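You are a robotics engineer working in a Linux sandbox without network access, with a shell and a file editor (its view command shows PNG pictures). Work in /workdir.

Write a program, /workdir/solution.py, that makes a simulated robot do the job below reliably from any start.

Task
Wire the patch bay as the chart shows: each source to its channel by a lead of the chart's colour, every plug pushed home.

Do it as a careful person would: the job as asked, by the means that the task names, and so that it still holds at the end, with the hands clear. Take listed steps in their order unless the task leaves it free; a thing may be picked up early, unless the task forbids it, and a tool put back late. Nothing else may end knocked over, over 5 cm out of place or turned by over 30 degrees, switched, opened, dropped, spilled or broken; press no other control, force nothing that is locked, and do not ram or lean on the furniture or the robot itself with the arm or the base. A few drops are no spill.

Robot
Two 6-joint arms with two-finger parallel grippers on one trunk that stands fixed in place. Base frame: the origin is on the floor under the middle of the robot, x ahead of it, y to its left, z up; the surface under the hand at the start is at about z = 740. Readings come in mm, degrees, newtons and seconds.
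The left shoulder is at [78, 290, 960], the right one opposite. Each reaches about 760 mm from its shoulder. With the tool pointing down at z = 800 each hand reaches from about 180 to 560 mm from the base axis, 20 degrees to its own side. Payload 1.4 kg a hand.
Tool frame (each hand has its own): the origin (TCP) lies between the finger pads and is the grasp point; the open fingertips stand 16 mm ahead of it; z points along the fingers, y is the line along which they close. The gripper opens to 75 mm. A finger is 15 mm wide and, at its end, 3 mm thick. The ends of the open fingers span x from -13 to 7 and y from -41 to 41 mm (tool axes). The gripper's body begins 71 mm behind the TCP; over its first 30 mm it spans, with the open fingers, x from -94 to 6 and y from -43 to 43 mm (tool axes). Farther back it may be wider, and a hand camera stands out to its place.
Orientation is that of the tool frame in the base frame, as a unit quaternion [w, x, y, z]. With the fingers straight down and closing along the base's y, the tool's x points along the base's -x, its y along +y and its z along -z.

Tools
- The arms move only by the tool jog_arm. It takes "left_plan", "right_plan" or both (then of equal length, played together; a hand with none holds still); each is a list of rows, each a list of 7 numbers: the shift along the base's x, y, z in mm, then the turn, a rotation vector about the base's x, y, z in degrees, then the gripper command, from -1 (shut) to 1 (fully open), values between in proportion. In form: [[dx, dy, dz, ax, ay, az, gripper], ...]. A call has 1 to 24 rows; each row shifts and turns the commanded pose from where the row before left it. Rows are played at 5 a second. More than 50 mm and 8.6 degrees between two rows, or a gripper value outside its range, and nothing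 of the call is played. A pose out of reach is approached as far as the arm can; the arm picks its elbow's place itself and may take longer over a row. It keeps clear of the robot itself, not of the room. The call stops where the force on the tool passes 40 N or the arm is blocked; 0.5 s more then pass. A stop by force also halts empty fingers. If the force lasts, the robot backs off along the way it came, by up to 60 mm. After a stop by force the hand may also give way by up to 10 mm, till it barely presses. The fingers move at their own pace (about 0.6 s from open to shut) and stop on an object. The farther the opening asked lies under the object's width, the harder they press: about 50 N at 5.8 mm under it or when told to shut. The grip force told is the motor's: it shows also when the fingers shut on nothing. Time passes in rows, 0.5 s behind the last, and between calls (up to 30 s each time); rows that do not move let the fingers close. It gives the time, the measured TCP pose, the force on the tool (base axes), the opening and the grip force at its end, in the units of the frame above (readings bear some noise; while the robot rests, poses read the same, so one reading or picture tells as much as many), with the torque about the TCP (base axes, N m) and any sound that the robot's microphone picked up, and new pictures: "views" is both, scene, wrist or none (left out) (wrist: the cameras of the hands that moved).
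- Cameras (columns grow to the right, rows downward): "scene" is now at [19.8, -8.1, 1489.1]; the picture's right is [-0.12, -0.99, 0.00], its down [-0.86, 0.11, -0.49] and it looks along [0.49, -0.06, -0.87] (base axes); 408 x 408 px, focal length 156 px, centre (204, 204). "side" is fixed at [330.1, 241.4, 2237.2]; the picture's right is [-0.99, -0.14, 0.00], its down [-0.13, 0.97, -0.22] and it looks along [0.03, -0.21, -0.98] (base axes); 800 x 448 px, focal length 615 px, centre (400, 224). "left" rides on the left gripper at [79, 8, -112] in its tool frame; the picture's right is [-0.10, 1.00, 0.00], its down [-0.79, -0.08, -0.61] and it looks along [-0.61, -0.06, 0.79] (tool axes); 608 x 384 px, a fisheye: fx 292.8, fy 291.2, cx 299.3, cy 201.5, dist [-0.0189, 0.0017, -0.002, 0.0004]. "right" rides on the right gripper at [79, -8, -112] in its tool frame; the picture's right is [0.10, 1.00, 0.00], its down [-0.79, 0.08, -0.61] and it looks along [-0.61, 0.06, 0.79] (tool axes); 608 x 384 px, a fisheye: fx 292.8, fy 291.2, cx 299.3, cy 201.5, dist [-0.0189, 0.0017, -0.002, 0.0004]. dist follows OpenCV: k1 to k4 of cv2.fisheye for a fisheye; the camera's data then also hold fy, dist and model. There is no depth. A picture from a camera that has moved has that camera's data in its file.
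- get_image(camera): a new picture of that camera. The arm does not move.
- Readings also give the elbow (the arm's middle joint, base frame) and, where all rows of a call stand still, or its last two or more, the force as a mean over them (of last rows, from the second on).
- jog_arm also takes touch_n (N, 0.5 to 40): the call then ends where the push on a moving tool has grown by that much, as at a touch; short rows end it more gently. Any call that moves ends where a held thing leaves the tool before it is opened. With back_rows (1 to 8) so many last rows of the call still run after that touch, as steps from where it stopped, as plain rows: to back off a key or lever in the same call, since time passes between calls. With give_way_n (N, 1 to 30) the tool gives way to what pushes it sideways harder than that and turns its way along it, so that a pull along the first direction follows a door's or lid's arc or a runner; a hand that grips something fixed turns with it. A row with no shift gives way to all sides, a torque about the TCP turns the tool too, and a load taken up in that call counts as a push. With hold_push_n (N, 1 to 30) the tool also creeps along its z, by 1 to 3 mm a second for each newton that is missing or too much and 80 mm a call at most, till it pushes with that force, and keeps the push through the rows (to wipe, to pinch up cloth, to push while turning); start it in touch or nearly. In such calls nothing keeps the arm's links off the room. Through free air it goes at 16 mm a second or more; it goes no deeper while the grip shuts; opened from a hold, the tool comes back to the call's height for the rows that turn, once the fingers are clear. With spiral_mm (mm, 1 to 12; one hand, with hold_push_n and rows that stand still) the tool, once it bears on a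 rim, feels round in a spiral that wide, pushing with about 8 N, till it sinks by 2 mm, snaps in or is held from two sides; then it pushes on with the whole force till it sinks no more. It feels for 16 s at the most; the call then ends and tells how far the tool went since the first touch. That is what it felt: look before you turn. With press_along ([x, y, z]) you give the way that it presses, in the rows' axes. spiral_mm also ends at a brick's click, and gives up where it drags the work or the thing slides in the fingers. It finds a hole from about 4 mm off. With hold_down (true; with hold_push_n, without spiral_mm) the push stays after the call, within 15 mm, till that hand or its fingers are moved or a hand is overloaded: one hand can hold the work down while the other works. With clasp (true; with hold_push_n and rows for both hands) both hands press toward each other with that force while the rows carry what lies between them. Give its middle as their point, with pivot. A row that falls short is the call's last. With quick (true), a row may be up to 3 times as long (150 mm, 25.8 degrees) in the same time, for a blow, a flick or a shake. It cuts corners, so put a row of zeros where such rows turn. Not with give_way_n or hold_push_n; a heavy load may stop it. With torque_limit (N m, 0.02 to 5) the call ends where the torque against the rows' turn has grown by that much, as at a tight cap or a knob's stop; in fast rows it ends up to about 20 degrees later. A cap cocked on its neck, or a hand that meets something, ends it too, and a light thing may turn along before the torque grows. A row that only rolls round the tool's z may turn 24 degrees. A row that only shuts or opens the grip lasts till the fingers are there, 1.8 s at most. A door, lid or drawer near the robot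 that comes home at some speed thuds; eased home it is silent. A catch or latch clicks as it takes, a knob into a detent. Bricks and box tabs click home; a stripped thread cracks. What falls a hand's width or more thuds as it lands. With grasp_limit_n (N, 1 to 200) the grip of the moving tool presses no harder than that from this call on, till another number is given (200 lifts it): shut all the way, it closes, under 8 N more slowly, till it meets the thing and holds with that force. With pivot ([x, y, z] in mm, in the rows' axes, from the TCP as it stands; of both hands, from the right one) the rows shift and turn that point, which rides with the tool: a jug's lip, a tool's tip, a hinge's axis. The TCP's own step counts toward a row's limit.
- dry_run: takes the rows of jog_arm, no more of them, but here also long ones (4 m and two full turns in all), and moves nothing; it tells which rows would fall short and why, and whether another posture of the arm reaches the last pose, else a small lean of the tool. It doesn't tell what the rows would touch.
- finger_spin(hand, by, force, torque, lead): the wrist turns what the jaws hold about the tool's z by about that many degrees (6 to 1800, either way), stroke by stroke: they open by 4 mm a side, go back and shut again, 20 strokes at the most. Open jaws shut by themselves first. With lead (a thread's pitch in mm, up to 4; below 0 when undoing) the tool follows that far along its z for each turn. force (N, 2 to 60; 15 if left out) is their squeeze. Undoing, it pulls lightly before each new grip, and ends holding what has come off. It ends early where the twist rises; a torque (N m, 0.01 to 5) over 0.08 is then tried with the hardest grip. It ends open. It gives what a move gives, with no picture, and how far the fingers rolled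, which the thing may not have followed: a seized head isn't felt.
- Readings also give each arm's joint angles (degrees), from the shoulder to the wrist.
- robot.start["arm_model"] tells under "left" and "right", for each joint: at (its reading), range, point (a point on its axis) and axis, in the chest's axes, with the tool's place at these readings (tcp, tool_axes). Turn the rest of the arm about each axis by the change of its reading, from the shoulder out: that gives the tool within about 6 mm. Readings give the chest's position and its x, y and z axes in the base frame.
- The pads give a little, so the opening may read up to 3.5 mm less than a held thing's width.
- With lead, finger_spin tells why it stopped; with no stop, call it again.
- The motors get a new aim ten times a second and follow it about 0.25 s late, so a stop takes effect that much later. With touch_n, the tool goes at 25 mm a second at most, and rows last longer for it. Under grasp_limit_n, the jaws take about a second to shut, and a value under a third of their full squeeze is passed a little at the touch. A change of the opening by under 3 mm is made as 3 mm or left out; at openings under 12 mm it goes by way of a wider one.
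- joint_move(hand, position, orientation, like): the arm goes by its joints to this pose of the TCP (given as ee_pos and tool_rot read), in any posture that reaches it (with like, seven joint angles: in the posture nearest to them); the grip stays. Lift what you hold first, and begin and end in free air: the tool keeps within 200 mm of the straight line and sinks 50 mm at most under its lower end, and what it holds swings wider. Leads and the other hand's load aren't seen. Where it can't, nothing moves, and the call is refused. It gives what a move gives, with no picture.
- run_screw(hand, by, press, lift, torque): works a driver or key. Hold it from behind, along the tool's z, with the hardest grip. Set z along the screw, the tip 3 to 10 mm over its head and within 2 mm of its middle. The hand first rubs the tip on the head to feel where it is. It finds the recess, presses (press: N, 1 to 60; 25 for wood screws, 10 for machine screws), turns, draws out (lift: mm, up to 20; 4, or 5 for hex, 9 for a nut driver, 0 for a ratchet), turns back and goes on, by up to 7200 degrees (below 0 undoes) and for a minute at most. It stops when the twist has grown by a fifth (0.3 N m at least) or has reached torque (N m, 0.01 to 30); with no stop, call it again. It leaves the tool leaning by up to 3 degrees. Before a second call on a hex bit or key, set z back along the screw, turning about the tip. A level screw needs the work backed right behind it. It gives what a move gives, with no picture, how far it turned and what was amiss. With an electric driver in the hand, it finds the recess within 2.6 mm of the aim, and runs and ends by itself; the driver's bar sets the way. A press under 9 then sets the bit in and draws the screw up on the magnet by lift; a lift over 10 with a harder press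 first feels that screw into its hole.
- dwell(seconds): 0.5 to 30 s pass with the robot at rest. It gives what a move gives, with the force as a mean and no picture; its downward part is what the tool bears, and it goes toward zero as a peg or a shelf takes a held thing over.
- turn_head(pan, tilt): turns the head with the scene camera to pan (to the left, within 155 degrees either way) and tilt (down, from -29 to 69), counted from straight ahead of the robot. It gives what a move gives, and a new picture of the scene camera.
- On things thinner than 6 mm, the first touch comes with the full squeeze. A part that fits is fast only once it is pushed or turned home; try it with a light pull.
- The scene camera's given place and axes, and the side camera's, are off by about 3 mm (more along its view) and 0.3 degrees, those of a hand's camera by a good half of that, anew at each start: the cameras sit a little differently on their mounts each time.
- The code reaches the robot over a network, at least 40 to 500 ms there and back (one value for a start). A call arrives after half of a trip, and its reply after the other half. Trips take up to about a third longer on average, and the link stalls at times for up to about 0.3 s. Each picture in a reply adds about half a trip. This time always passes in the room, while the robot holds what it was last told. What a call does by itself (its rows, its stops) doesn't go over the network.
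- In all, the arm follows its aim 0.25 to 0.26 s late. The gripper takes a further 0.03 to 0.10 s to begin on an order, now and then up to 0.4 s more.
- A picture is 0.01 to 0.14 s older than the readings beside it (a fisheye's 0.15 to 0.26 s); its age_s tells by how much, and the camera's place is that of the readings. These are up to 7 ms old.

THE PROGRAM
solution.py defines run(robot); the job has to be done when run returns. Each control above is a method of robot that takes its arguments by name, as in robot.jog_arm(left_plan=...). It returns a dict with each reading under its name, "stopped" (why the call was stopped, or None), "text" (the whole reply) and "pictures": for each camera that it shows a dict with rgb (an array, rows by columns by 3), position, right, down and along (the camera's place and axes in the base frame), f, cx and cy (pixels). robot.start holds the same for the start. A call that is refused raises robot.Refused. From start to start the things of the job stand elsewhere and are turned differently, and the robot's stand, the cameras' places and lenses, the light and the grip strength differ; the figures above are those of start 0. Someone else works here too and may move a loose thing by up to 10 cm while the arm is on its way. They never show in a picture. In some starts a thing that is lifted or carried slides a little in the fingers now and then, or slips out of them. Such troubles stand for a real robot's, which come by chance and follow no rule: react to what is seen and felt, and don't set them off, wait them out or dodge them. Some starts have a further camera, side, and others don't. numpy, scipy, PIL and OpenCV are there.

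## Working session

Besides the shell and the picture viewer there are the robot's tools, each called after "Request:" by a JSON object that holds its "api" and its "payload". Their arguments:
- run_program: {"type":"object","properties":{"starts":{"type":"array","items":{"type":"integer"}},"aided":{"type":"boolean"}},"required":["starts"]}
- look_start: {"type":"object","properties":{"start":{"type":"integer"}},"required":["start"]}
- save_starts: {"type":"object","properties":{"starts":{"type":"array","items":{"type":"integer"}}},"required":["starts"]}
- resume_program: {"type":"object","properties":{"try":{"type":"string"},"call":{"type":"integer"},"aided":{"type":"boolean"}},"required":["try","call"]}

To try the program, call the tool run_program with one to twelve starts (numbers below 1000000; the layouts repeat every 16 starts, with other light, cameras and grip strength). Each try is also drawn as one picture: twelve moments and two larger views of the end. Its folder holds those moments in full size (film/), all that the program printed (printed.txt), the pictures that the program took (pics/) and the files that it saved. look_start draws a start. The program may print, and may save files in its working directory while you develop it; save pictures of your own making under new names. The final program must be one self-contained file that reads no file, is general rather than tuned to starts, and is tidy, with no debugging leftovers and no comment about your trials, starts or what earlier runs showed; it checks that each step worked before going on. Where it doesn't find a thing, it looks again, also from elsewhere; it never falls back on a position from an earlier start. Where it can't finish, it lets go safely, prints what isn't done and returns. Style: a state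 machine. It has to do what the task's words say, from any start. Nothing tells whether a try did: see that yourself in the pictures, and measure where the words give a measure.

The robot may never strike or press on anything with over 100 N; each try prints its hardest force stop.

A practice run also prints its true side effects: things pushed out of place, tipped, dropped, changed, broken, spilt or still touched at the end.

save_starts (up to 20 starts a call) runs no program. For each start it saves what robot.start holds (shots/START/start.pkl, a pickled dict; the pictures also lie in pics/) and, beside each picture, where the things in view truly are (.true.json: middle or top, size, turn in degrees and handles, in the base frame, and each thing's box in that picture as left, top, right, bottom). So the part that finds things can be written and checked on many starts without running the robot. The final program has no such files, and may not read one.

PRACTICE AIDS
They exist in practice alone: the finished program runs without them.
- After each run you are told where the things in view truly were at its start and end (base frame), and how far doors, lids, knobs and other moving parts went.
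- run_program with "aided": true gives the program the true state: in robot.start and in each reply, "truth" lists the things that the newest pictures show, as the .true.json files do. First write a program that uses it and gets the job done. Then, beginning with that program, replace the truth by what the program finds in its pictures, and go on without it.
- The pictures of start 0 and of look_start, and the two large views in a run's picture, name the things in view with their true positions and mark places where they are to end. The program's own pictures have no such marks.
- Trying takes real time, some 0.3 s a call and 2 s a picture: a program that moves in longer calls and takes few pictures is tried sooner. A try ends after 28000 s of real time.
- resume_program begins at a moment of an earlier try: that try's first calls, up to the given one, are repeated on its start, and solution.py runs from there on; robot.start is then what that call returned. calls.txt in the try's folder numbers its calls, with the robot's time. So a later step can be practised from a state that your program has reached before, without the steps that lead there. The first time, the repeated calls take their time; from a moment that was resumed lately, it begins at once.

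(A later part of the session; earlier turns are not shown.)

Request:
{"api": "run_program", "payload": {"starts": [161,162,164,165,166,168,169,170,172,173,174,175]}}

```text
start 161: the program ran to its end; ended at 1431 s after 599 calls; force stops 0; side effects: wp bay was pushed out of place; picture: runs/022_start161/film.png
truly, at the start (base frame, mm): red patch lead middle [426.0, 184.0, 743.0]; red patch plug middle [405.0, 87.0, 747.0], turned 150.0 degrees; red patch plug middle [366.0, 94.0, 747.0], turned -6.0 degrees; red patch lead middle [319.0, -396.0, 743.0]; red patch plug middle [284.0, -295.0, 747.0], turned 157.0 degrees; red patch plug middle [249.0, -315.0, 747.0], turned 135.0 degrees; red patch lead middle [571.0, -467.0, 743.0]; red patch plug middle [617.0, -370.0, 747.0], turned 112.0 degrees; red patch plug middle [578.0, -360.0, 747.0], turned 90.0 degrees; blue patch lead middle [303.0, 188.0, 743.0]; blue patch plug middle [282.0, 83.0, 747.0], turned -10.0 degrees; blue patch plug middle [245.0, 98.0, 747.0], turned 100.0 degrees; blue patch lead middle [503.0, -485.0, 743.0]; blue patch plug middle [499.0, -378.0, 747.0], turned 35.0 degrees; blue patch plug middle [460.0, -387.0, 747.0], turned 90.0 degrees; blue patch lead middle [395.0, -260.0, 743.0]
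truly, at the end (base frame, mm): red patch lead middle [451.0, 233.0, 744.0]; red patch plug middle [385.0, 167.0, 748.0], turned 133.0 degrees; red patch plug middle [365.0, 163.0, 747.0], turned 148.0 degrees; red patch lead middle [319.0, -396.0, 743.0]; red patch plug middle [282.0, -296.0, 747.0], turned 44.0 degrees; red patch plug middle [249.0, -315.0, 747.0], turned 127.0 degrees; red patch lead middle [571.0, -467.0, 743.0]; red patch plug middle [617.0, -370.0, 747.0], turned 112.0 degrees; red patch plug middle [578.0, -360.0, 747.0], turned 90.0 degrees; blue patch lead middle [325.0, 288.0, 743.0]; blue patch plug middle [274.0, 187.0, 747.0], turned 125.0 degrees; blue patch plug middle [224.0, 244.0, 747.0], turned 110.0 degrees; blue patch lead middle [503.0, -485.0, 743.0]; blue patch plug middle [499.0, -378.0, 747.0], turned 35.0 degrees; blue patch plug middle [460.0, -387.0, 747.0], turned 90.0 degrees; blue patch lead middle [362.0, 402.0, 771.0]
138 PICK: the yellow plug isn't where it was
154 PICK: the yellow plug isn't where it was
169 PICK: the yellow plug isn't where it was
185 ENTER: the bay's front doesn't show
189 ENTER: the bay's front doesn't show
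599 Not done: source 1 lacks its red plug; channel 2 lacks its red plug; source 2 lacks its red plug; channel 4 lacks its red plug; source 3 lacks its red plug; channel 1 lacks its red plug; source 4 lack

start 162: the program ran to its end; ended at 1997 s after 664 calls; force stops 2, the hardest at 40 N; side effects: none; picture: runs/022_start162/film.png
truly, at the start (base frame, mm): red patch lead middle [484.0, 257.0, 746.0]; red patch plug middle [518.0, 157.0, 747.0], turned -157.0 degrees; red patch plug middle [483.0, 156.0, 748.0], turned -163.0 degrees; red patch lead middle [344.0, -415.0, 743.0]; red patch plug middle [333.0, -308.0, 747.0], turned 178.0 degrees; red patch plug middle [295.0, -323.0, 747.0], turned 30.0 degrees; red patch lead middle [675.0, -512.0, 743.0]; red patch plug middle [644.0, -409.0, 747.0], turned 147.0 degrees; red patch plug middle [608.0, -428.0, 747.0], turned 173.0 degrees; blue patch lead middle [327.0, 243.0, 743.0]; blue patch plug middle [340.0, 137.0, 747.0], turned 94.0 degrees; blue patch plug middle [300.0, 140.0, 747.0], turned 142.0 degrees; blue patch lead middle [513.0, -564.0, 743.0]; blue patch plug middle [535.0, -459.0, 747.0], turned 14.0 degrees; blue patch plug middle [495.0, -459.0, 747.0], turned 108.0 degrees; blue patch lead middle [310.0, -149.0, 743.0]
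truly, at the end (base frame, mm): red patch lead middle [381.0, -16.0, 777.0]; red patch plug middle [481.0, -53.0, 810.0], turned -89.0 degrees; red patch plug middle [480.0, 35.0, 774.0], turned -89.0 degrees; red patch lead middle [379.0, 19.0, 776.0]; red patch plug middle [480.0, -9.0, 774.0], turned -88.0 degrees; red patch plug middle [480.0, 35.0, 810.0], turned -88.0 degrees; red patch lead middle [444.0, -71.0, 776.0]; red patch plug middle [482.0, -97.0, 774.0], turned 90.0 degrees; red patch plug middle [480.0, -9.0, 810.0], turned 90.0 degrees; blue patch lead middle [385.0, -102.0, 785.0]; blue patch plug middle [482.0, -141.0, 810.0], turned 90.0 degrees; blue patch plug middle [481.0, -53.0, 774.0], turned -89.0 degrees; blue patch lead middle [385.0, -152.0, 791.0]; blue patch plug middle [482.0, -97.0, 810.0], turned 88.0 degrees; blue patch plug middle [481.0, -185.0, 774.0], turned -89.0 degrees; blue patch lead middle [394.0, -227.0, 770.0]
306 PICK: the yellow plug isn't where it was
326 SEAT: the left arm: stopped in row 5 (left hand): the force on the tool passed its limit at 40 N (the readings are from after the stop); the commanded pose is now the measured one
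380 PICK: the fingers didn't close on the plug alone
468 SEAT: the right arm: stopped in row 13 (right hand): the force on the tool passed its limit at 40 N (the readings are from after the stop); the commanded pose is now the measured one
644 SEAT: the right arm: stopped in row 11 (right hand): the arm was blocked; the commanded pose is now the measured one
664 The bay is wired as the chart shows.

start 164: the program ran to its end; ended at 2517 s after 895 calls; force stops 3, the hardest at 44 N; side effects: none; picture: runs/022_start164/film.png
truly, at the start (base frame, mm): red patch lead middle [423.0, 119.0, 743.0]; red patch plug middle [427.0, 13.0, 747.0], turned 67.0 degrees; red patch plug middle [387.0, 19.0, 747.0], turned 137.0 degrees; red patch lead middle [302.0, -432.0, 743.0]; red patch plug middle [322.0, -327.0, 747.0], turned 119.0 degrees; red patch plug middle [282.0, -327.0, 747.0], turned 145.0 degrees; red patch lead middle [574.0, -537.0, 743.0]; red patch plug middle [628.0, -444.0, 747.0], turned 105.0 degrees; red patch plug middle [590.0, -430.0, 747.0], turned 112.0 degrees; blue patch lead middle [320.0, 231.0, 743.0]; blue patch plug middle [360.0, 132.0, 747.0], turned 23.0 degrees; blue patch plug middle [321.0, 124.0, 747.0], turned 133.0 degrees; blue patch lead middle [518.0, -530.0, 743.0]; blue patch plug middle [546.0, -427.0, 747.0], turned 10.0 degrees; blue patch plug middle [506.0, -424.0, 747.0], turned 108.0 degrees; blue patch lead middle [407.0, -241.0, 743.0]
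truly, at the end (base frame, mm): red patch lead middle [406.0, -62.0, 773.0]; red patch plug middle [503.0, -13.0, 810.0], turned 96.0 degrees; red patch plug middle [510.0, -100.0, 774.0], turned -86.0 degrees; red patch lead middle [402.0, -28.0, 775.0]; red patch plug middle [506.0, -57.0, 810.0], turned -83.0 degrees; red patch plug middle [499.0, 31.0, 774.0], turned -85.0 degrees; red patch lead middle [401.0, 8.0, 789.0]; red patch plug middle [503.0, -13.0, 774.0], turned 95.0 degrees; red patch plug middle [499.0, 31.0, 810.0], turned 104.0 degrees; blue patch lead middle [420.0, -153.0, 780.0]; blue patch plug middle [517.0, -188.0, 774.0], turned 94.0 degrees; blue patch plug middle [510.0, -101.0, 810.0], turned -92.0 degrees; blue patch lead middle [426.0, -236.0, 781.0]; blue patch plug middle [518.0, -188.0, 810.0], turned 94.0 degrees; blue patch plug middle [525.0, -276.0, 774.0], turned -85.0 degrees; blue patch lead middle [419.0, -126.0, 767.0]
180 SEAT: the left arm: stopped in row 15 (left hand): the force on the tool passed its limit at 40 N (the readings are from after the stop); the commanded pose is now the measured one
197 SEAT: the left arm: stopped in row 7 (left hand): the force on the tool passed its limit at 44 N (the readings are from after the stop); the commanded pose is now the measured one
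208 PICK: the yellow plug isn't where it was
215 PICK: the yellow plug isn't where it was
227 PICK: the right arm: the arm can't take that pose from this posture
895 The bay is wired as the chart shows.

start 165: the program ran to its end; ended at 2107 s after 770 calls; force stops 3, the hardest at 40 N; side effects: none; picture: runs/022_start165/film.png
truly, at the start (base frame, mm): red patch lead middle [510.0, 418.0, 743.0]; red patch plug middle [538.0, 315.0, 747.0], turned 124.0 degrees; red patch plug middle [498.0, 312.0, 747.0], turned 141.0 degrees; red patch lead middle [291.0, -333.0, 743.0]; red patch plug middle [333.0, -234.0, 747.0], turned 106.0 degrees; red patch plug middle [294.0, -226.0, 747.0], turned 133.0 degrees; red patch lead middle [663.0, -409.0, 743.0]; red patch plug middle [657.0, -302.0, 747.0], turned 133.0 degrees; red patch plug middle [618.0, -312.0, 747.0], turned 160.0 degrees; blue patch lead middle [343.0, 351.0, 743.0]; blue patch plug middle [356.0, 245.0, 747.0], turned 8.0 degrees; blue patch plug middle [316.0, 247.0, 747.0], turned 118.0 degrees; blue patch lead middle [539.0, -402.0, 743.0]; blue patch plug middle [560.0, -297.0, 747.0], turned 15.0 degrees; blue patch plug middle [520.0, -297.0, 747.0], turned 108.0 degrees; blue patch lead middle [395.0, -113.0, 743.0]
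truly, at the end (base frame, mm): red patch lead middle [360.0, 121.0, 787.0]; red patch plug middle [459.0, 94.0, 810.0], turned 93.0 degrees; red patch plug middle [452.0, 181.0, 774.0], turned 95.0 degrees; red patch lead middle [357.0, 136.0, 783.0]; red patch plug middle [456.0, 138.0, 774.0], turned 94.0 degrees; red patch plug middle [452.0, 182.0, 810.0], turned 94.0 degrees; red patch lead middle [357.0, 82.0, 784.0]; red patch plug middle [463.0, 50.0, 774.0], turned 93.0 degrees; red patch plug middle [456.0, 138.0, 810.0], turned -83.0 degrees; blue patch lead middle [369.0, 37.0, 785.0]; blue patch plug middle [466.0, 6.0, 810.0], turned 94.0 degrees; blue patch plug middle [459.0, 94.0, 774.0], turned 96.0 degrees; blue patch lead middle [370.0, -5.0, 780.0]; blue patch plug middle [463.0, 50.0, 810.0], turned 91.0 degrees; blue patch plug middle [469.0, -38.0, 774.0], turned -86.0 degrees; blue patch lead middle [384.0, -86.0, 770.0]
156 PICK: the yellow plug sits badly in the fingers
531 SEAT: the right arm: stopped in row 12 (right hand): the force on the tool passed its limit at 40 N (the readings are from after the stop); the commanded pose is now the measured one
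547 SEAT: the right arm: stopped in row 13 (right hand): the force on the tool passed its limit at 40 N (the readings are from after the stop); the commanded pose is now the measured one
564 SEAT: the right arm: stopped in row 12 (right hand): the force on the tool passed its limit at 40 N (the readings are from after the stop); the commanded pose is now the measured one
770 The bay is wired as the chart shows.

start 166: the program ran to its end; ended at 1892 s after 657 calls; force stops 2, the hardest at 43 N; side effects: none; picture: runs/022_start166/film.png
truly, at the start (base frame, mm): red patch lead middle [575.0, 193.0, 743.0]; red patch plug middle [595.0, 88.0, 747.0], turned 130.0 degrees; red patch plug middle [555.0, 88.0, 747.0], turned 128.0 degrees; red patch lead middle [440.0, -463.0, 743.0]; red patch plug middle [433.0, -354.0, 747.0], turned 34.0 degrees; red patch plug middle [395.0, -368.0, 747.0], turned -175.0 degrees; red patch lead middle [634.0, -578.0, 745.0]; red patch plug middle [704.0, -497.0, 747.0], turned 148.0 degrees; red patch plug middle [684.0, -486.0, 747.0], turned 142.0 degrees; blue patch lead middle [381.0, 142.0, 743.0]; blue patch plug middle [412.0, 40.0, 747.0], turned 18.0 degrees; blue patch plug middle [372.0, 35.0, 747.0], turned 128.0 degrees; blue patch lead middle [578.0, -607.0, 745.0]; blue patch plug middle [593.0, -505.0, 747.0], turned 5.0 degrees; blue patch plug middle [559.0, -499.0, 747.0], turned 1.0 degrees; blue patch lead middle [457.0, -175.0, 743.0]
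truly, at the end (base frame, mm): red patch lead middle [423.0, -99.0, 784.0]; red patch plug middle [525.0, -116.0, 810.0], turned 105.0 degrees; red patch plug middle [503.0, -31.0, 774.0], turned 105.0 degrees; red patch lead middle [418.0, -78.0, 768.0]; red patch plug middle [503.0, -31.0, 810.0], turned 102.0 degrees; red patch plug middle [514.0, -74.0, 774.0], turned -75.0 degrees; red patch lead middle [431.0, -140.0, 778.0]; red patch plug middle [514.0, -74.0, 810.0], turned 86.0 degrees; red patch plug middle [535.0, -159.0, 774.0], turned -75.0 degrees; blue patch lead middle [449.0, -190.0, 774.0]; blue patch plug middle [548.0, -201.0, 810.0], turned 108.0 degrees; blue patch plug middle [525.0, -116.0, 774.0], turned -78.0 degrees; blue patch lead middle [470.0, -310.0, 783.0]; blue patch plug middle [559.0, -244.0, 810.0], turned -77.0 degrees; blue patch plug middle [581.0, -329.0, 774.0], turned -76.0 degrees; blue patch lead middle [451.0, -225.0, 772.0]
293 SEAT: the right arm: stopped in row 12 (right hand): the force on the tool passed its limit at 40 N (the readings are from after the stop); the commanded pose is now the measured one
310 SEAT: the right arm: stopped in row 12 (right hand): the force on the tool passed its limit at 43 N (the readings are from after the stop); the commanded pose is now the measured one
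386 SEAT: the right arm: stopped in row 11 (right hand): the arm was blocked; the commanded pose is now the measured one
657 The bay is wired as the chart shows.

start 168: the program ran to its end; ended at 1982 s after 675 calls; force stops 0; side effects: none; picture: runs/022_start168/film.png
truly, at the start (base frame, mm): red patch lead middle [482.0, 315.0, 743.0]; red patch plug middle [495.0, 209.0, 747.0], turned 116.0 degrees; red patch plug middle [455.0, 212.0, 747.0], turned 132.0 degrees; red patch lead middle [272.0, -364.0, 743.0]; red patch plug middle [329.0, -274.0, 747.0], turned 98.0 degrees; red patch plug middle [292.0, -259.0, 747.0], turned 124.0 degrees; red patch lead middle [560.0, -495.0, 743.0]; red patch plug middle [614.0, -403.0, 747.0], turned 100.0 degrees; red patch plug middle [576.0, -389.0, 747.0], turned 126.0 degrees; blue patch lead middle [271.0, 193.0, 743.0]; blue patch plug middle [307.0, 92.0, 747.0], turned 21.0 degrees; blue patch plug middle [267.0, 86.0, 747.0], turned 130.0 degrees; blue patch lead middle [477.0, -487.0, 743.0]; blue patch plug middle [505.0, -384.0, 747.0], turned 11.0 degrees; blue patch plug middle [465.0, -381.0, 747.0], turned 104.0 degrees; blue patch lead middle [371.0, -68.0, 743.0]
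truly, at the end (base frame, mm): red patch lead middle [343.0, 57.0, 778.0]; red patch plug middle [444.0, 83.0, 810.0], turned 90.0 degrees; red patch plug middle [446.0, 39.0, 774.0], turned 92.0 degrees; red patch lead middle [352.0, -15.0, 783.0]; red patch plug middle [446.0, 39.0, 810.0], turned 91.0 degrees; red patch plug middle [449.0, -49.0, 774.0], turned 92.0 degrees; red patch lead middle [346.0, 23.0, 774.0]; red patch plug middle [447.0, -5.0, 810.0], turned 90.0 degrees; red patch plug middle [444.0, 82.0, 774.0], turned -87.0 degrees; blue patch lead middle [353.0, -56.0, 788.0]; blue patch plug middle [450.0, -93.0, 810.0], turned 93.0 degrees; blue patch plug middle [447.0, -6.0, 774.0], turned -85.0 degrees; blue patch lead middle [352.0, -180.0, 776.0]; blue patch plug middle [454.0, -225.0, 774.0], turned 91.0 degrees; blue patch plug middle [451.0, -137.0, 810.0], turned -78.0 degrees; blue patch lead middle [355.0, -82.0, 766.0]
129 REGRIP: the red plug doesn't show between the fingers
323 ENTER: the left arm can't reach [ 409. -176.  792.]
329 ENTER: the left arm can't reach [ 408. -176.  792.]
555 SEAT: the left arm: the arm would meet the other arm
675 The bay is wired as the chart shows.

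start 169: the program ran to its end; ended at 1926 s after 656 calls; force stops 0; side effects: none; picture: runs/022_start169/film.png
truly, at the start (base frame, mm): red patch lead middle [531.0, 194.0, 743.0]; red patch plug middle [549.0, 89.0, 747.0], turned 118.0 degrees; red patch plug middle [509.0, 90.0, 747.0], turned 135.0 degrees; red patch lead middle [335.0, -464.0, 743.0]; red patch plug middle [332.0, -357.0, 747.0], turned 136.0 degrees; red patch plug middle [293.0, -365.0, 747.0], turned 144.0 degrees; red patch lead middle [641.0, -578.0, 743.0]; red patch plug middle [663.0, -473.0, 747.0], turned 118.0 degrees; red patch plug middle [623.0, -473.0, 747.0], turned 144.0 degrees; blue patch lead middle [417.0, 72.0, 743.0]; blue patch plug middle [412.0, -35.0, 747.0], turned -2.0 degrees; blue patch plug middle [373.0, -25.0, 747.0], turned 108.0 degrees; blue patch lead middle [527.0, -617.0, 743.0]; blue patch plug middle [564.0, -517.0, 747.0], turned 6.0 degrees; blue patch plug middle [524.0, -510.0, 747.0], turned 99.0 degrees; blue patch lead middle [375.0, -305.0, 743.0]
truly, at the end (base frame, mm): red patch lead middle [390.0, -116.0, 777.0]; red patch plug middle [485.0, -61.0, 810.0], turned 98.0 degrees; red patch plug middle [495.0, -148.0, 774.0], turned 96.0 degrees; red patch lead middle [386.0, -48.0, 765.0]; red patch plug middle [485.0, -61.0, 774.0], turned 96.0 degrees; red patch plug middle [480.0, -17.0, 810.0], turned -79.0 degrees; red patch lead middle [384.0, -72.0, 782.0]; red patch plug middle [480.0, -17.0, 774.0], turned 96.0 degrees; red patch plug middle [490.0, -105.0, 810.0], turned 99.0 degrees; blue patch lead middle [403.0, -166.0, 777.0]; blue patch plug middle [500.0, -192.0, 810.0], turned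 98.0 degrees; blue patch plug middle [490.0, -105.0, 774.0], turned 102.0 degrees; blue patch lead middle [415.0, -286.0, 781.0]; blue patch plug middle [505.0, -236.0, 810.0], turned 96.0 degrees; blue patch plug middle [514.0, -323.0, 774.0], turned 93.0 degrees; blue patch lead middle [399.0, -199.0, 775.0]
349 PICK: the red plug sits badly in the fingers
575 SEAT: the right arm: stopped in row 11 (right hand): the arm was blocked; the commanded pose is now the measured one
656 The bay is wired as the chart shows.

start 170: the program ran to its end; ended at 2499 s after 777 calls; force stops 0; side effects: none; picture: runs/022_start170/film.png
truly, at the start (base frame, mm): red patch lead middle [524.0, 401.0, 747.0]; red patch plug middle [567.0, 307.0, 747.0], turned -151.0 degrees; red patch plug middle [528.0, 300.0, 748.0], turned -162.0 degrees; red patch lead middle [445.0, -248.0, 743.0]; red patch plug middle [453.0, -141.0, 747.0], turned 126.0 degrees; red patch plug middle [413.0, -145.0, 747.0], turned 132.0 degrees; red patch lead middle [663.0, -417.0, 743.0]; red patch plug middle [677.0, -309.0, 747.0], turned 23.0 degrees; red patch plug middle [645.0, -313.0, 747.0], turned 7.0 degrees; blue patch lead middle [379.0, 346.0, 745.0]; blue patch plug middle [384.0, 240.0, 747.0], turned 174.0 degrees; blue patch plug middle [353.0, 242.0, 747.0], turned 175.0 degrees; blue patch lead middle [575.0, -373.0, 743.0]; blue patch plug middle [595.0, -268.0, 747.0], turned 12.0 degrees; blue patch plug middle [555.0, -268.0, 747.0], turned 110.0 degrees; blue patch lead middle [399.0, -20.0, 743.0]
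truly, at the end (base frame, mm): red patch lead middle [404.0, 114.0, 772.0]; red patch plug middle [505.0, 90.0, 810.0], turned -83.0 degrees; red patch plug middle [494.0, 177.0, 774.0], turned -83.0 degrees; red patch lead middle [398.0, 151.0, 782.0]; red patch plug middle [495.0, 177.0, 810.0], turned 86.0 degrees; red patch plug middle [501.0, 134.0, 774.0], turned -82.0 degrees; red patch lead middle [414.0, 87.0, 774.0]; red patch plug middle [500.0, 133.0, 810.0], turned 94.0 degrees; red patch plug middle [510.0, 46.0, 774.0], turned 96.0 degrees; blue patch lead middle [431.0, -93.0, 784.0]; blue patch plug middle [530.0, -128.0, 774.0], turned -85.0 degrees; blue patch plug middle [520.0, -42.0, 810.0], turned -85.0 degrees; blue patch lead middle [414.0, -5.0, 780.0]; blue patch plug middle [520.0, -41.0, 774.0], turned 96.0 degrees; blue patch plug middle [510.0, 46.0, 810.0], turned 90.0 degrees; blue patch lead middle [416.0, 24.0, 768.0]
259 PICK: the blue plug isn't where it was
278 PICK: the fingers didn't close on the plug alone
347 PICK: the fingers didn't close on the plug alone
439 SEAT: the right arm: stopped in row 11 (right hand): the arm was blocked; the commanded pose is now the measured one
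480 CHECK: the bay's front doesn't show
777 Not done: channel 9 lacks its yellow plug

start 172: the program ran to its end; ended at 1709 s after 603 calls; force stops 0; side effects: wp blue lead a on the floor; wp blue lead b on the floor; picture: runs/022_start172/film.png
truly, at the start (base frame, mm): red patch lead middle [510.0, 365.0, 743.0]; red patch plug middle [539.0, 262.0, 747.0], turned 124.0 degrees; red patch plug middle [499.0, 259.0, 747.0], turned 141.0 degrees; red patch lead middle [392.0, -408.0, 743.0]; red patch plug middle [388.0, -301.0, 747.0], turned 150.0 degrees; red patch plug middle [349.0, -310.0, 747.0], turned 162.0 degrees; red patch lead middle [610.0, -446.0, 743.0]; red patch plug middle [623.0, -339.0, 747.0], turned 123.0 degrees; red patch plug middle [583.0, -342.0, 747.0], turned 149.0 degrees; blue patch lead middle [339.0, 335.0, 743.0]; blue patch plug middle [369.0, 232.0, 747.0], turned 18.0 degrees; blue patch plug middle [329.0, 228.0, 747.0], turned 127.0 degrees; blue patch lead middle [515.0, -431.0, 743.0]; blue patch plug middle [541.0, -327.0, 747.0], turned 13.0 degrees; blue patch plug middle [501.0, -325.0, 747.0], turned 106.0 degrees; blue patch lead middle [366.0, -78.0, 743.0]
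truly, at the end (base frame, mm): red patch lead middle [510.0, 365.0, 743.0]; red patch plug middle [539.0, 262.0, 747.0], turned 124.0 degrees; red patch plug middle [499.0, 259.0, 747.0], turned 141.0 degrees; red patch lead middle [359.0, -418.0, 743.0]; red patch plug middle [387.0, -311.0, 747.0], turned 163.0 degrees; red patch plug middle [319.0, -316.0, 747.0], turned 12.0 degrees; red patch lead middle [609.0, -446.0, 743.0]; red patch plug middle [623.0, -339.0, 747.0], turned 163.0 degrees; red patch plug middle [587.0, -342.0, 747.0], turned 173.0 degrees; blue patch lead middle [143.0, -244.0, 35.0]; blue patch plug middle [227.0, -177.0, 7.0], turned 129.0 degrees; blue patch plug middle [159.0, -155.0, 25.0], turned 134.0 degrees; blue patch lead middle [279.0, -266.0, 732.0]; blue patch plug middle [398.0, -219.0, 810.0], turned 118.0 degrees; blue patch plug middle [253.0, -255.0, 577.0], turned -61.0 degrees; blue patch lead middle [301.0, -210.0, 796.0]
115 ENTER: the right arm: stopped in row 7 (right hand): the arm was blocked; the commanded pose is now the measured one
122 ENTER: the right arm: stopped in row 6 (right hand): the arm was blocked; the commanded pose is now the measured one
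145 ENTER: the yellow plug doesn't show between the fingers
151 ENTER: the yellow plug doesn't show between the fingers
173 PICK: the yellow plug doesn't show between the fingers
603 Not done: source 1 lacks its red plug; channel 2 lacks its red plug; source 2 lacks its red plug; channel 4 lacks its red plug; source 3 lacks its red plug; channel 1 lacks its red plug; source 5 lack

start 173: the program ran to its end; ended at 2051 s after 749 calls; force stops 4, the hardest at 53 N; side effects: none; picture: runs/022_start173/film.png
truly, at the start (base frame, mm): red patch lead middle [540.0, 349.0, 743.0]; red patch plug middle [544.0, 243.0, 747.0], turned 111.0 degrees; red patch plug middle [504.0, 249.0, 747.0], turned 127.0 degrees; red patch lead middle [375.0, -298.0, 743.0]; red patch plug middle [372.0, -190.0, 747.0], turned 93.0 degrees; red patch plug middle [334.0, -199.0, 747.0], turned -171.0 degrees; red patch lead middle [667.0, -450.0, 743.0]; red patch plug middle [694.0, -346.0, 747.0], turned 115.0 degrees; red patch plug middle [654.0, -344.0, 747.0], turned 141.0 degrees; blue patch lead middle [315.0, 367.0, 744.0]; blue patch plug middle [333.0, 261.0, 747.0], turned -85.0 degrees; blue patch plug middle [292.0, 262.0, 747.0], turned 146.0 degrees; blue patch lead middle [560.0, -457.0, 743.0]; blue patch plug middle [569.0, -350.0, 747.0], turned 21.0 degrees; blue patch plug middle [529.0, -354.0, 747.0], turned 115.0 degrees; blue patch lead middle [308.0, -139.0, 743.0]
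truly, at the end (base frame, mm): red patch lead middle [362.0, 127.0, 779.0]; red patch plug middle [465.0, 143.0, 810.0], turned 88.0 degrees; red patch plug middle [463.0, 99.0, 774.0], turned 87.0 degrees; red patch lead middle [370.0, 67.0, 772.0]; red patch plug middle [463.0, 99.0, 810.0], turned 83.0 degrees; red patch plug middle [457.0, 11.0, 774.0], turned 84.0 degrees; red patch lead middle [371.0, 104.0, 773.0]; red patch plug middle [465.0, 143.0, 774.0], turned 87.0 degrees; red patch plug middle [460.0, 55.0, 810.0], turned 83.0 degrees; blue patch lead middle [364.0, -19.0, 778.0]; blue patch plug middle [457.0, 11.0, 810.0], turned 87.0 degrees; blue patch plug middle [452.0, -77.0, 774.0], turned 86.0 degrees; blue patch lead middle [349.0, -109.0, 776.0]; blue patch plug middle [447.0, -165.0, 774.0], turned 86.0 degrees; blue patch plug middle [452.0, -77.0, 810.0], turned 81.0 degrees; blue patch lead middle [363.0, 1.0, 766.0]
123 PICK: the yellow plug isn't where it was
237 PICK: the red plug sits badly in the fingers
356 PICK: the fingers didn't close on the plug alone
417 SEAT: the left arm: stopped in row 11 (left hand): the arm was blocked; the commanded pose is now the measured one
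579 SEAT: the right arm: stopped in row 8 (right hand): the force on the tool passed its limit at 40 N (the readings are from after the stop); the commanded pose is now the measured one
749 Not done: the plug in channel 5 isn't home

start 174: the program ran to its end; ended at 2003 s after 687 calls; force stops 1, the hardest at 40 N; side effects: none; picture: runs/022_start174/film.png
truly, at the start (base frame, mm): red patch lead middle [521.0, 255.0, 743.0]; red patch plug middle [537.0, 150.0, 747.0], turned 117.0 degrees; red patch plug middle [497.0, 151.0, 747.0], turned 134.0 degrees; red patch lead middle [356.0, -462.0, 743.0]; red patch plug middle [358.0, -355.0, 747.0], turned 133.0 degrees; red patch plug middle [319.0, -362.0, 747.0], turned 141.0 degrees; red patch lead middle [670.0, -539.0, 743.0]; red patch plug middle [654.0, -433.0, 747.0], turned 138.0 degrees; red patch plug middle [617.0, -446.0, 747.0], turned 165.0 degrees; blue patch lead middle [281.0, 154.0, 743.0]; blue patch plug middle [342.0, 66.0, 747.0], turned 36.0 degrees; blue patch plug middle [306.0, 50.0, 747.0], turned 172.0 degrees; blue patch lead middle [508.0, -577.0, 745.0]; blue patch plug middle [555.0, -487.0, 747.0], turned 160.0 degrees; blue patch plug middle [526.0, -468.0, 747.0], turned -15.0 degrees; blue patch lead middle [400.0, -312.0, 743.0]
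truly, at the end (base frame, mm): red patch lead middle [378.0, 18.0, 778.0]; red patch plug middle [479.0, 41.0, 810.0], turned 90.0 degrees; red patch plug middle [480.0, -3.0, 774.0], turned 91.0 degrees; red patch lead middle [383.0, -51.0, 780.0]; red patch plug middle [480.0, -3.0, 810.0], turned -77.0 degrees; red patch plug middle [480.0, -91.0, 774.0], turned -90.0 degrees; red patch lead middle [377.0, -6.0, 781.0]; red patch plug middle [479.0, 41.0, 774.0], turned 91.0 degrees; red patch plug middle [480.0, -47.0, 810.0], turned 92.0 degrees; blue patch lead middle [382.0, -219.0, 772.0]; blue patch plug middle [481.0, -179.0, 810.0], turned 97.0 degrees; blue patch plug middle [482.0, -267.0, 774.0], turned -90.0 degrees; blue patch lead middle [381.0, -98.0, 776.0]; blue patch plug middle [480.0, -47.0, 774.0], turned 92.0 degrees; blue patch plug middle [481.0, -135.0, 810.0], turned 91.0 degrees; blue patch lead middle [382.0, -129.0, 771.0]
107 SEAT: the right arm: stopped in row 13 (right hand): the force on the tool passed its limit at 40 N (the readings are from after the stop); the commanded pose is now the measured one
236 SEAT: the right arm: stopped in row 11 (right hand): the arm was blocked; the commanded pose is now the measured one
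293 SEAT: the right arm: stopped in row 11 (right hand): the arm was blocked; the commanded pose is now the measured one
321 SEAT: the right arm: stopped in row 11 (right hand): the arm was blocked; the commanded pose is now the measured one
338 PICK: the left arm: the arm can't take that pose from this posture
687 The bay is wired as the chart shows.

start 175: the program ran to its end; ended at 2359 s after 801 calls; force stops 3, the hardest at 42 N; side effects: none; picture: runs/022_start175/film.png
truly, at the start (base frame, mm): red patch lead middle [403.0, 229.0, 743.0]; red patch plug middle [449.0, 132.0, 747.0], turned 135.0 degrees; red patch plug middle [410.0, 122.0, 747.0], turned 150.0 degrees; red patch lead middle [325.0, -327.0, 743.0]; red patch plug middle [355.0, -224.0, 747.0], turned 114.0 degrees; red patch plug middle [315.0, -221.0, 747.0], turned 140.0 degrees; red patch lead middle [673.0, -441.0, 743.0]; red patch plug middle [714.0, -342.0, 747.0], turned 107.0 degrees; red patch plug middle [675.0, -334.0, 747.0], turned 134.0 degrees; blue patch lead middle [328.0, 347.0, 743.0]; blue patch plug middle [360.0, 245.0, 747.0], turned 19.0 degrees; blue patch plug middle [321.0, 240.0, 747.0], turned 129.0 degrees; blue patch lead middle [515.0, -455.0, 743.0]; blue patch plug middle [538.0, -350.0, 747.0], turned 14.0 degrees; blue patch plug middle [498.0, -349.0, 747.0], turned 107.0 degrees; blue patch lead middle [409.0, -93.0, 743.0]
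truly, at the end (base frame, mm): red patch lead middle [390.0, 90.0, 767.0]; red patch plug middle [487.0, 121.0, 810.0], turned 98.0 degrees; red patch plug middle [489.0, 77.0, 774.0], turned -93.0 degrees; red patch lead middle [396.0, 24.0, 780.0]; red patch plug middle [489.0, 77.0, 810.0], turned 90.0 degrees; red patch plug middle [494.0, -10.0, 774.0], turned 93.0 degrees; red patch lead middle [389.0, 82.0, 795.0]; red patch plug middle [487.0, 122.0, 774.0], turned 93.0 degrees; red patch plug middle [492.0, 34.0, 810.0], turned 92.0 degrees; blue patch lead middle [398.0, -16.0, 788.0]; blue patch plug middle [497.0, -54.0, 810.0], turned 95.0 degrees; blue patch plug middle [492.0, 34.0, 774.0], turned -87.0 degrees; blue patch lead middle [407.0, -143.0, 782.0]; blue patch plug middle [499.0, -98.0, 810.0], turned 93.0 degrees; blue patch plug middle [504.0, -186.0, 774.0], turned -85.0 degrees; blue patch lead middle [404.0, -41.0, 767.0]
115 PICK: the yellow plug isn't where it was
121 PICK: the yellow plug isn't where it was
234 SEAT: the right arm: stopped in row 15 (right hand): the force on the tool passed its limit at 42 N (the readings are from after the stop); the commanded pose is now the measured one
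267 SEAT: the right arm: stopped in row 8 (right hand): the force on the tool passed its limit at 40 N (the readings are from after the stop); the commanded pose is now the measured one
410 SEAT: the yellow plug doesn't show between the fingers
801 The bay is wired as the chart shows.
```

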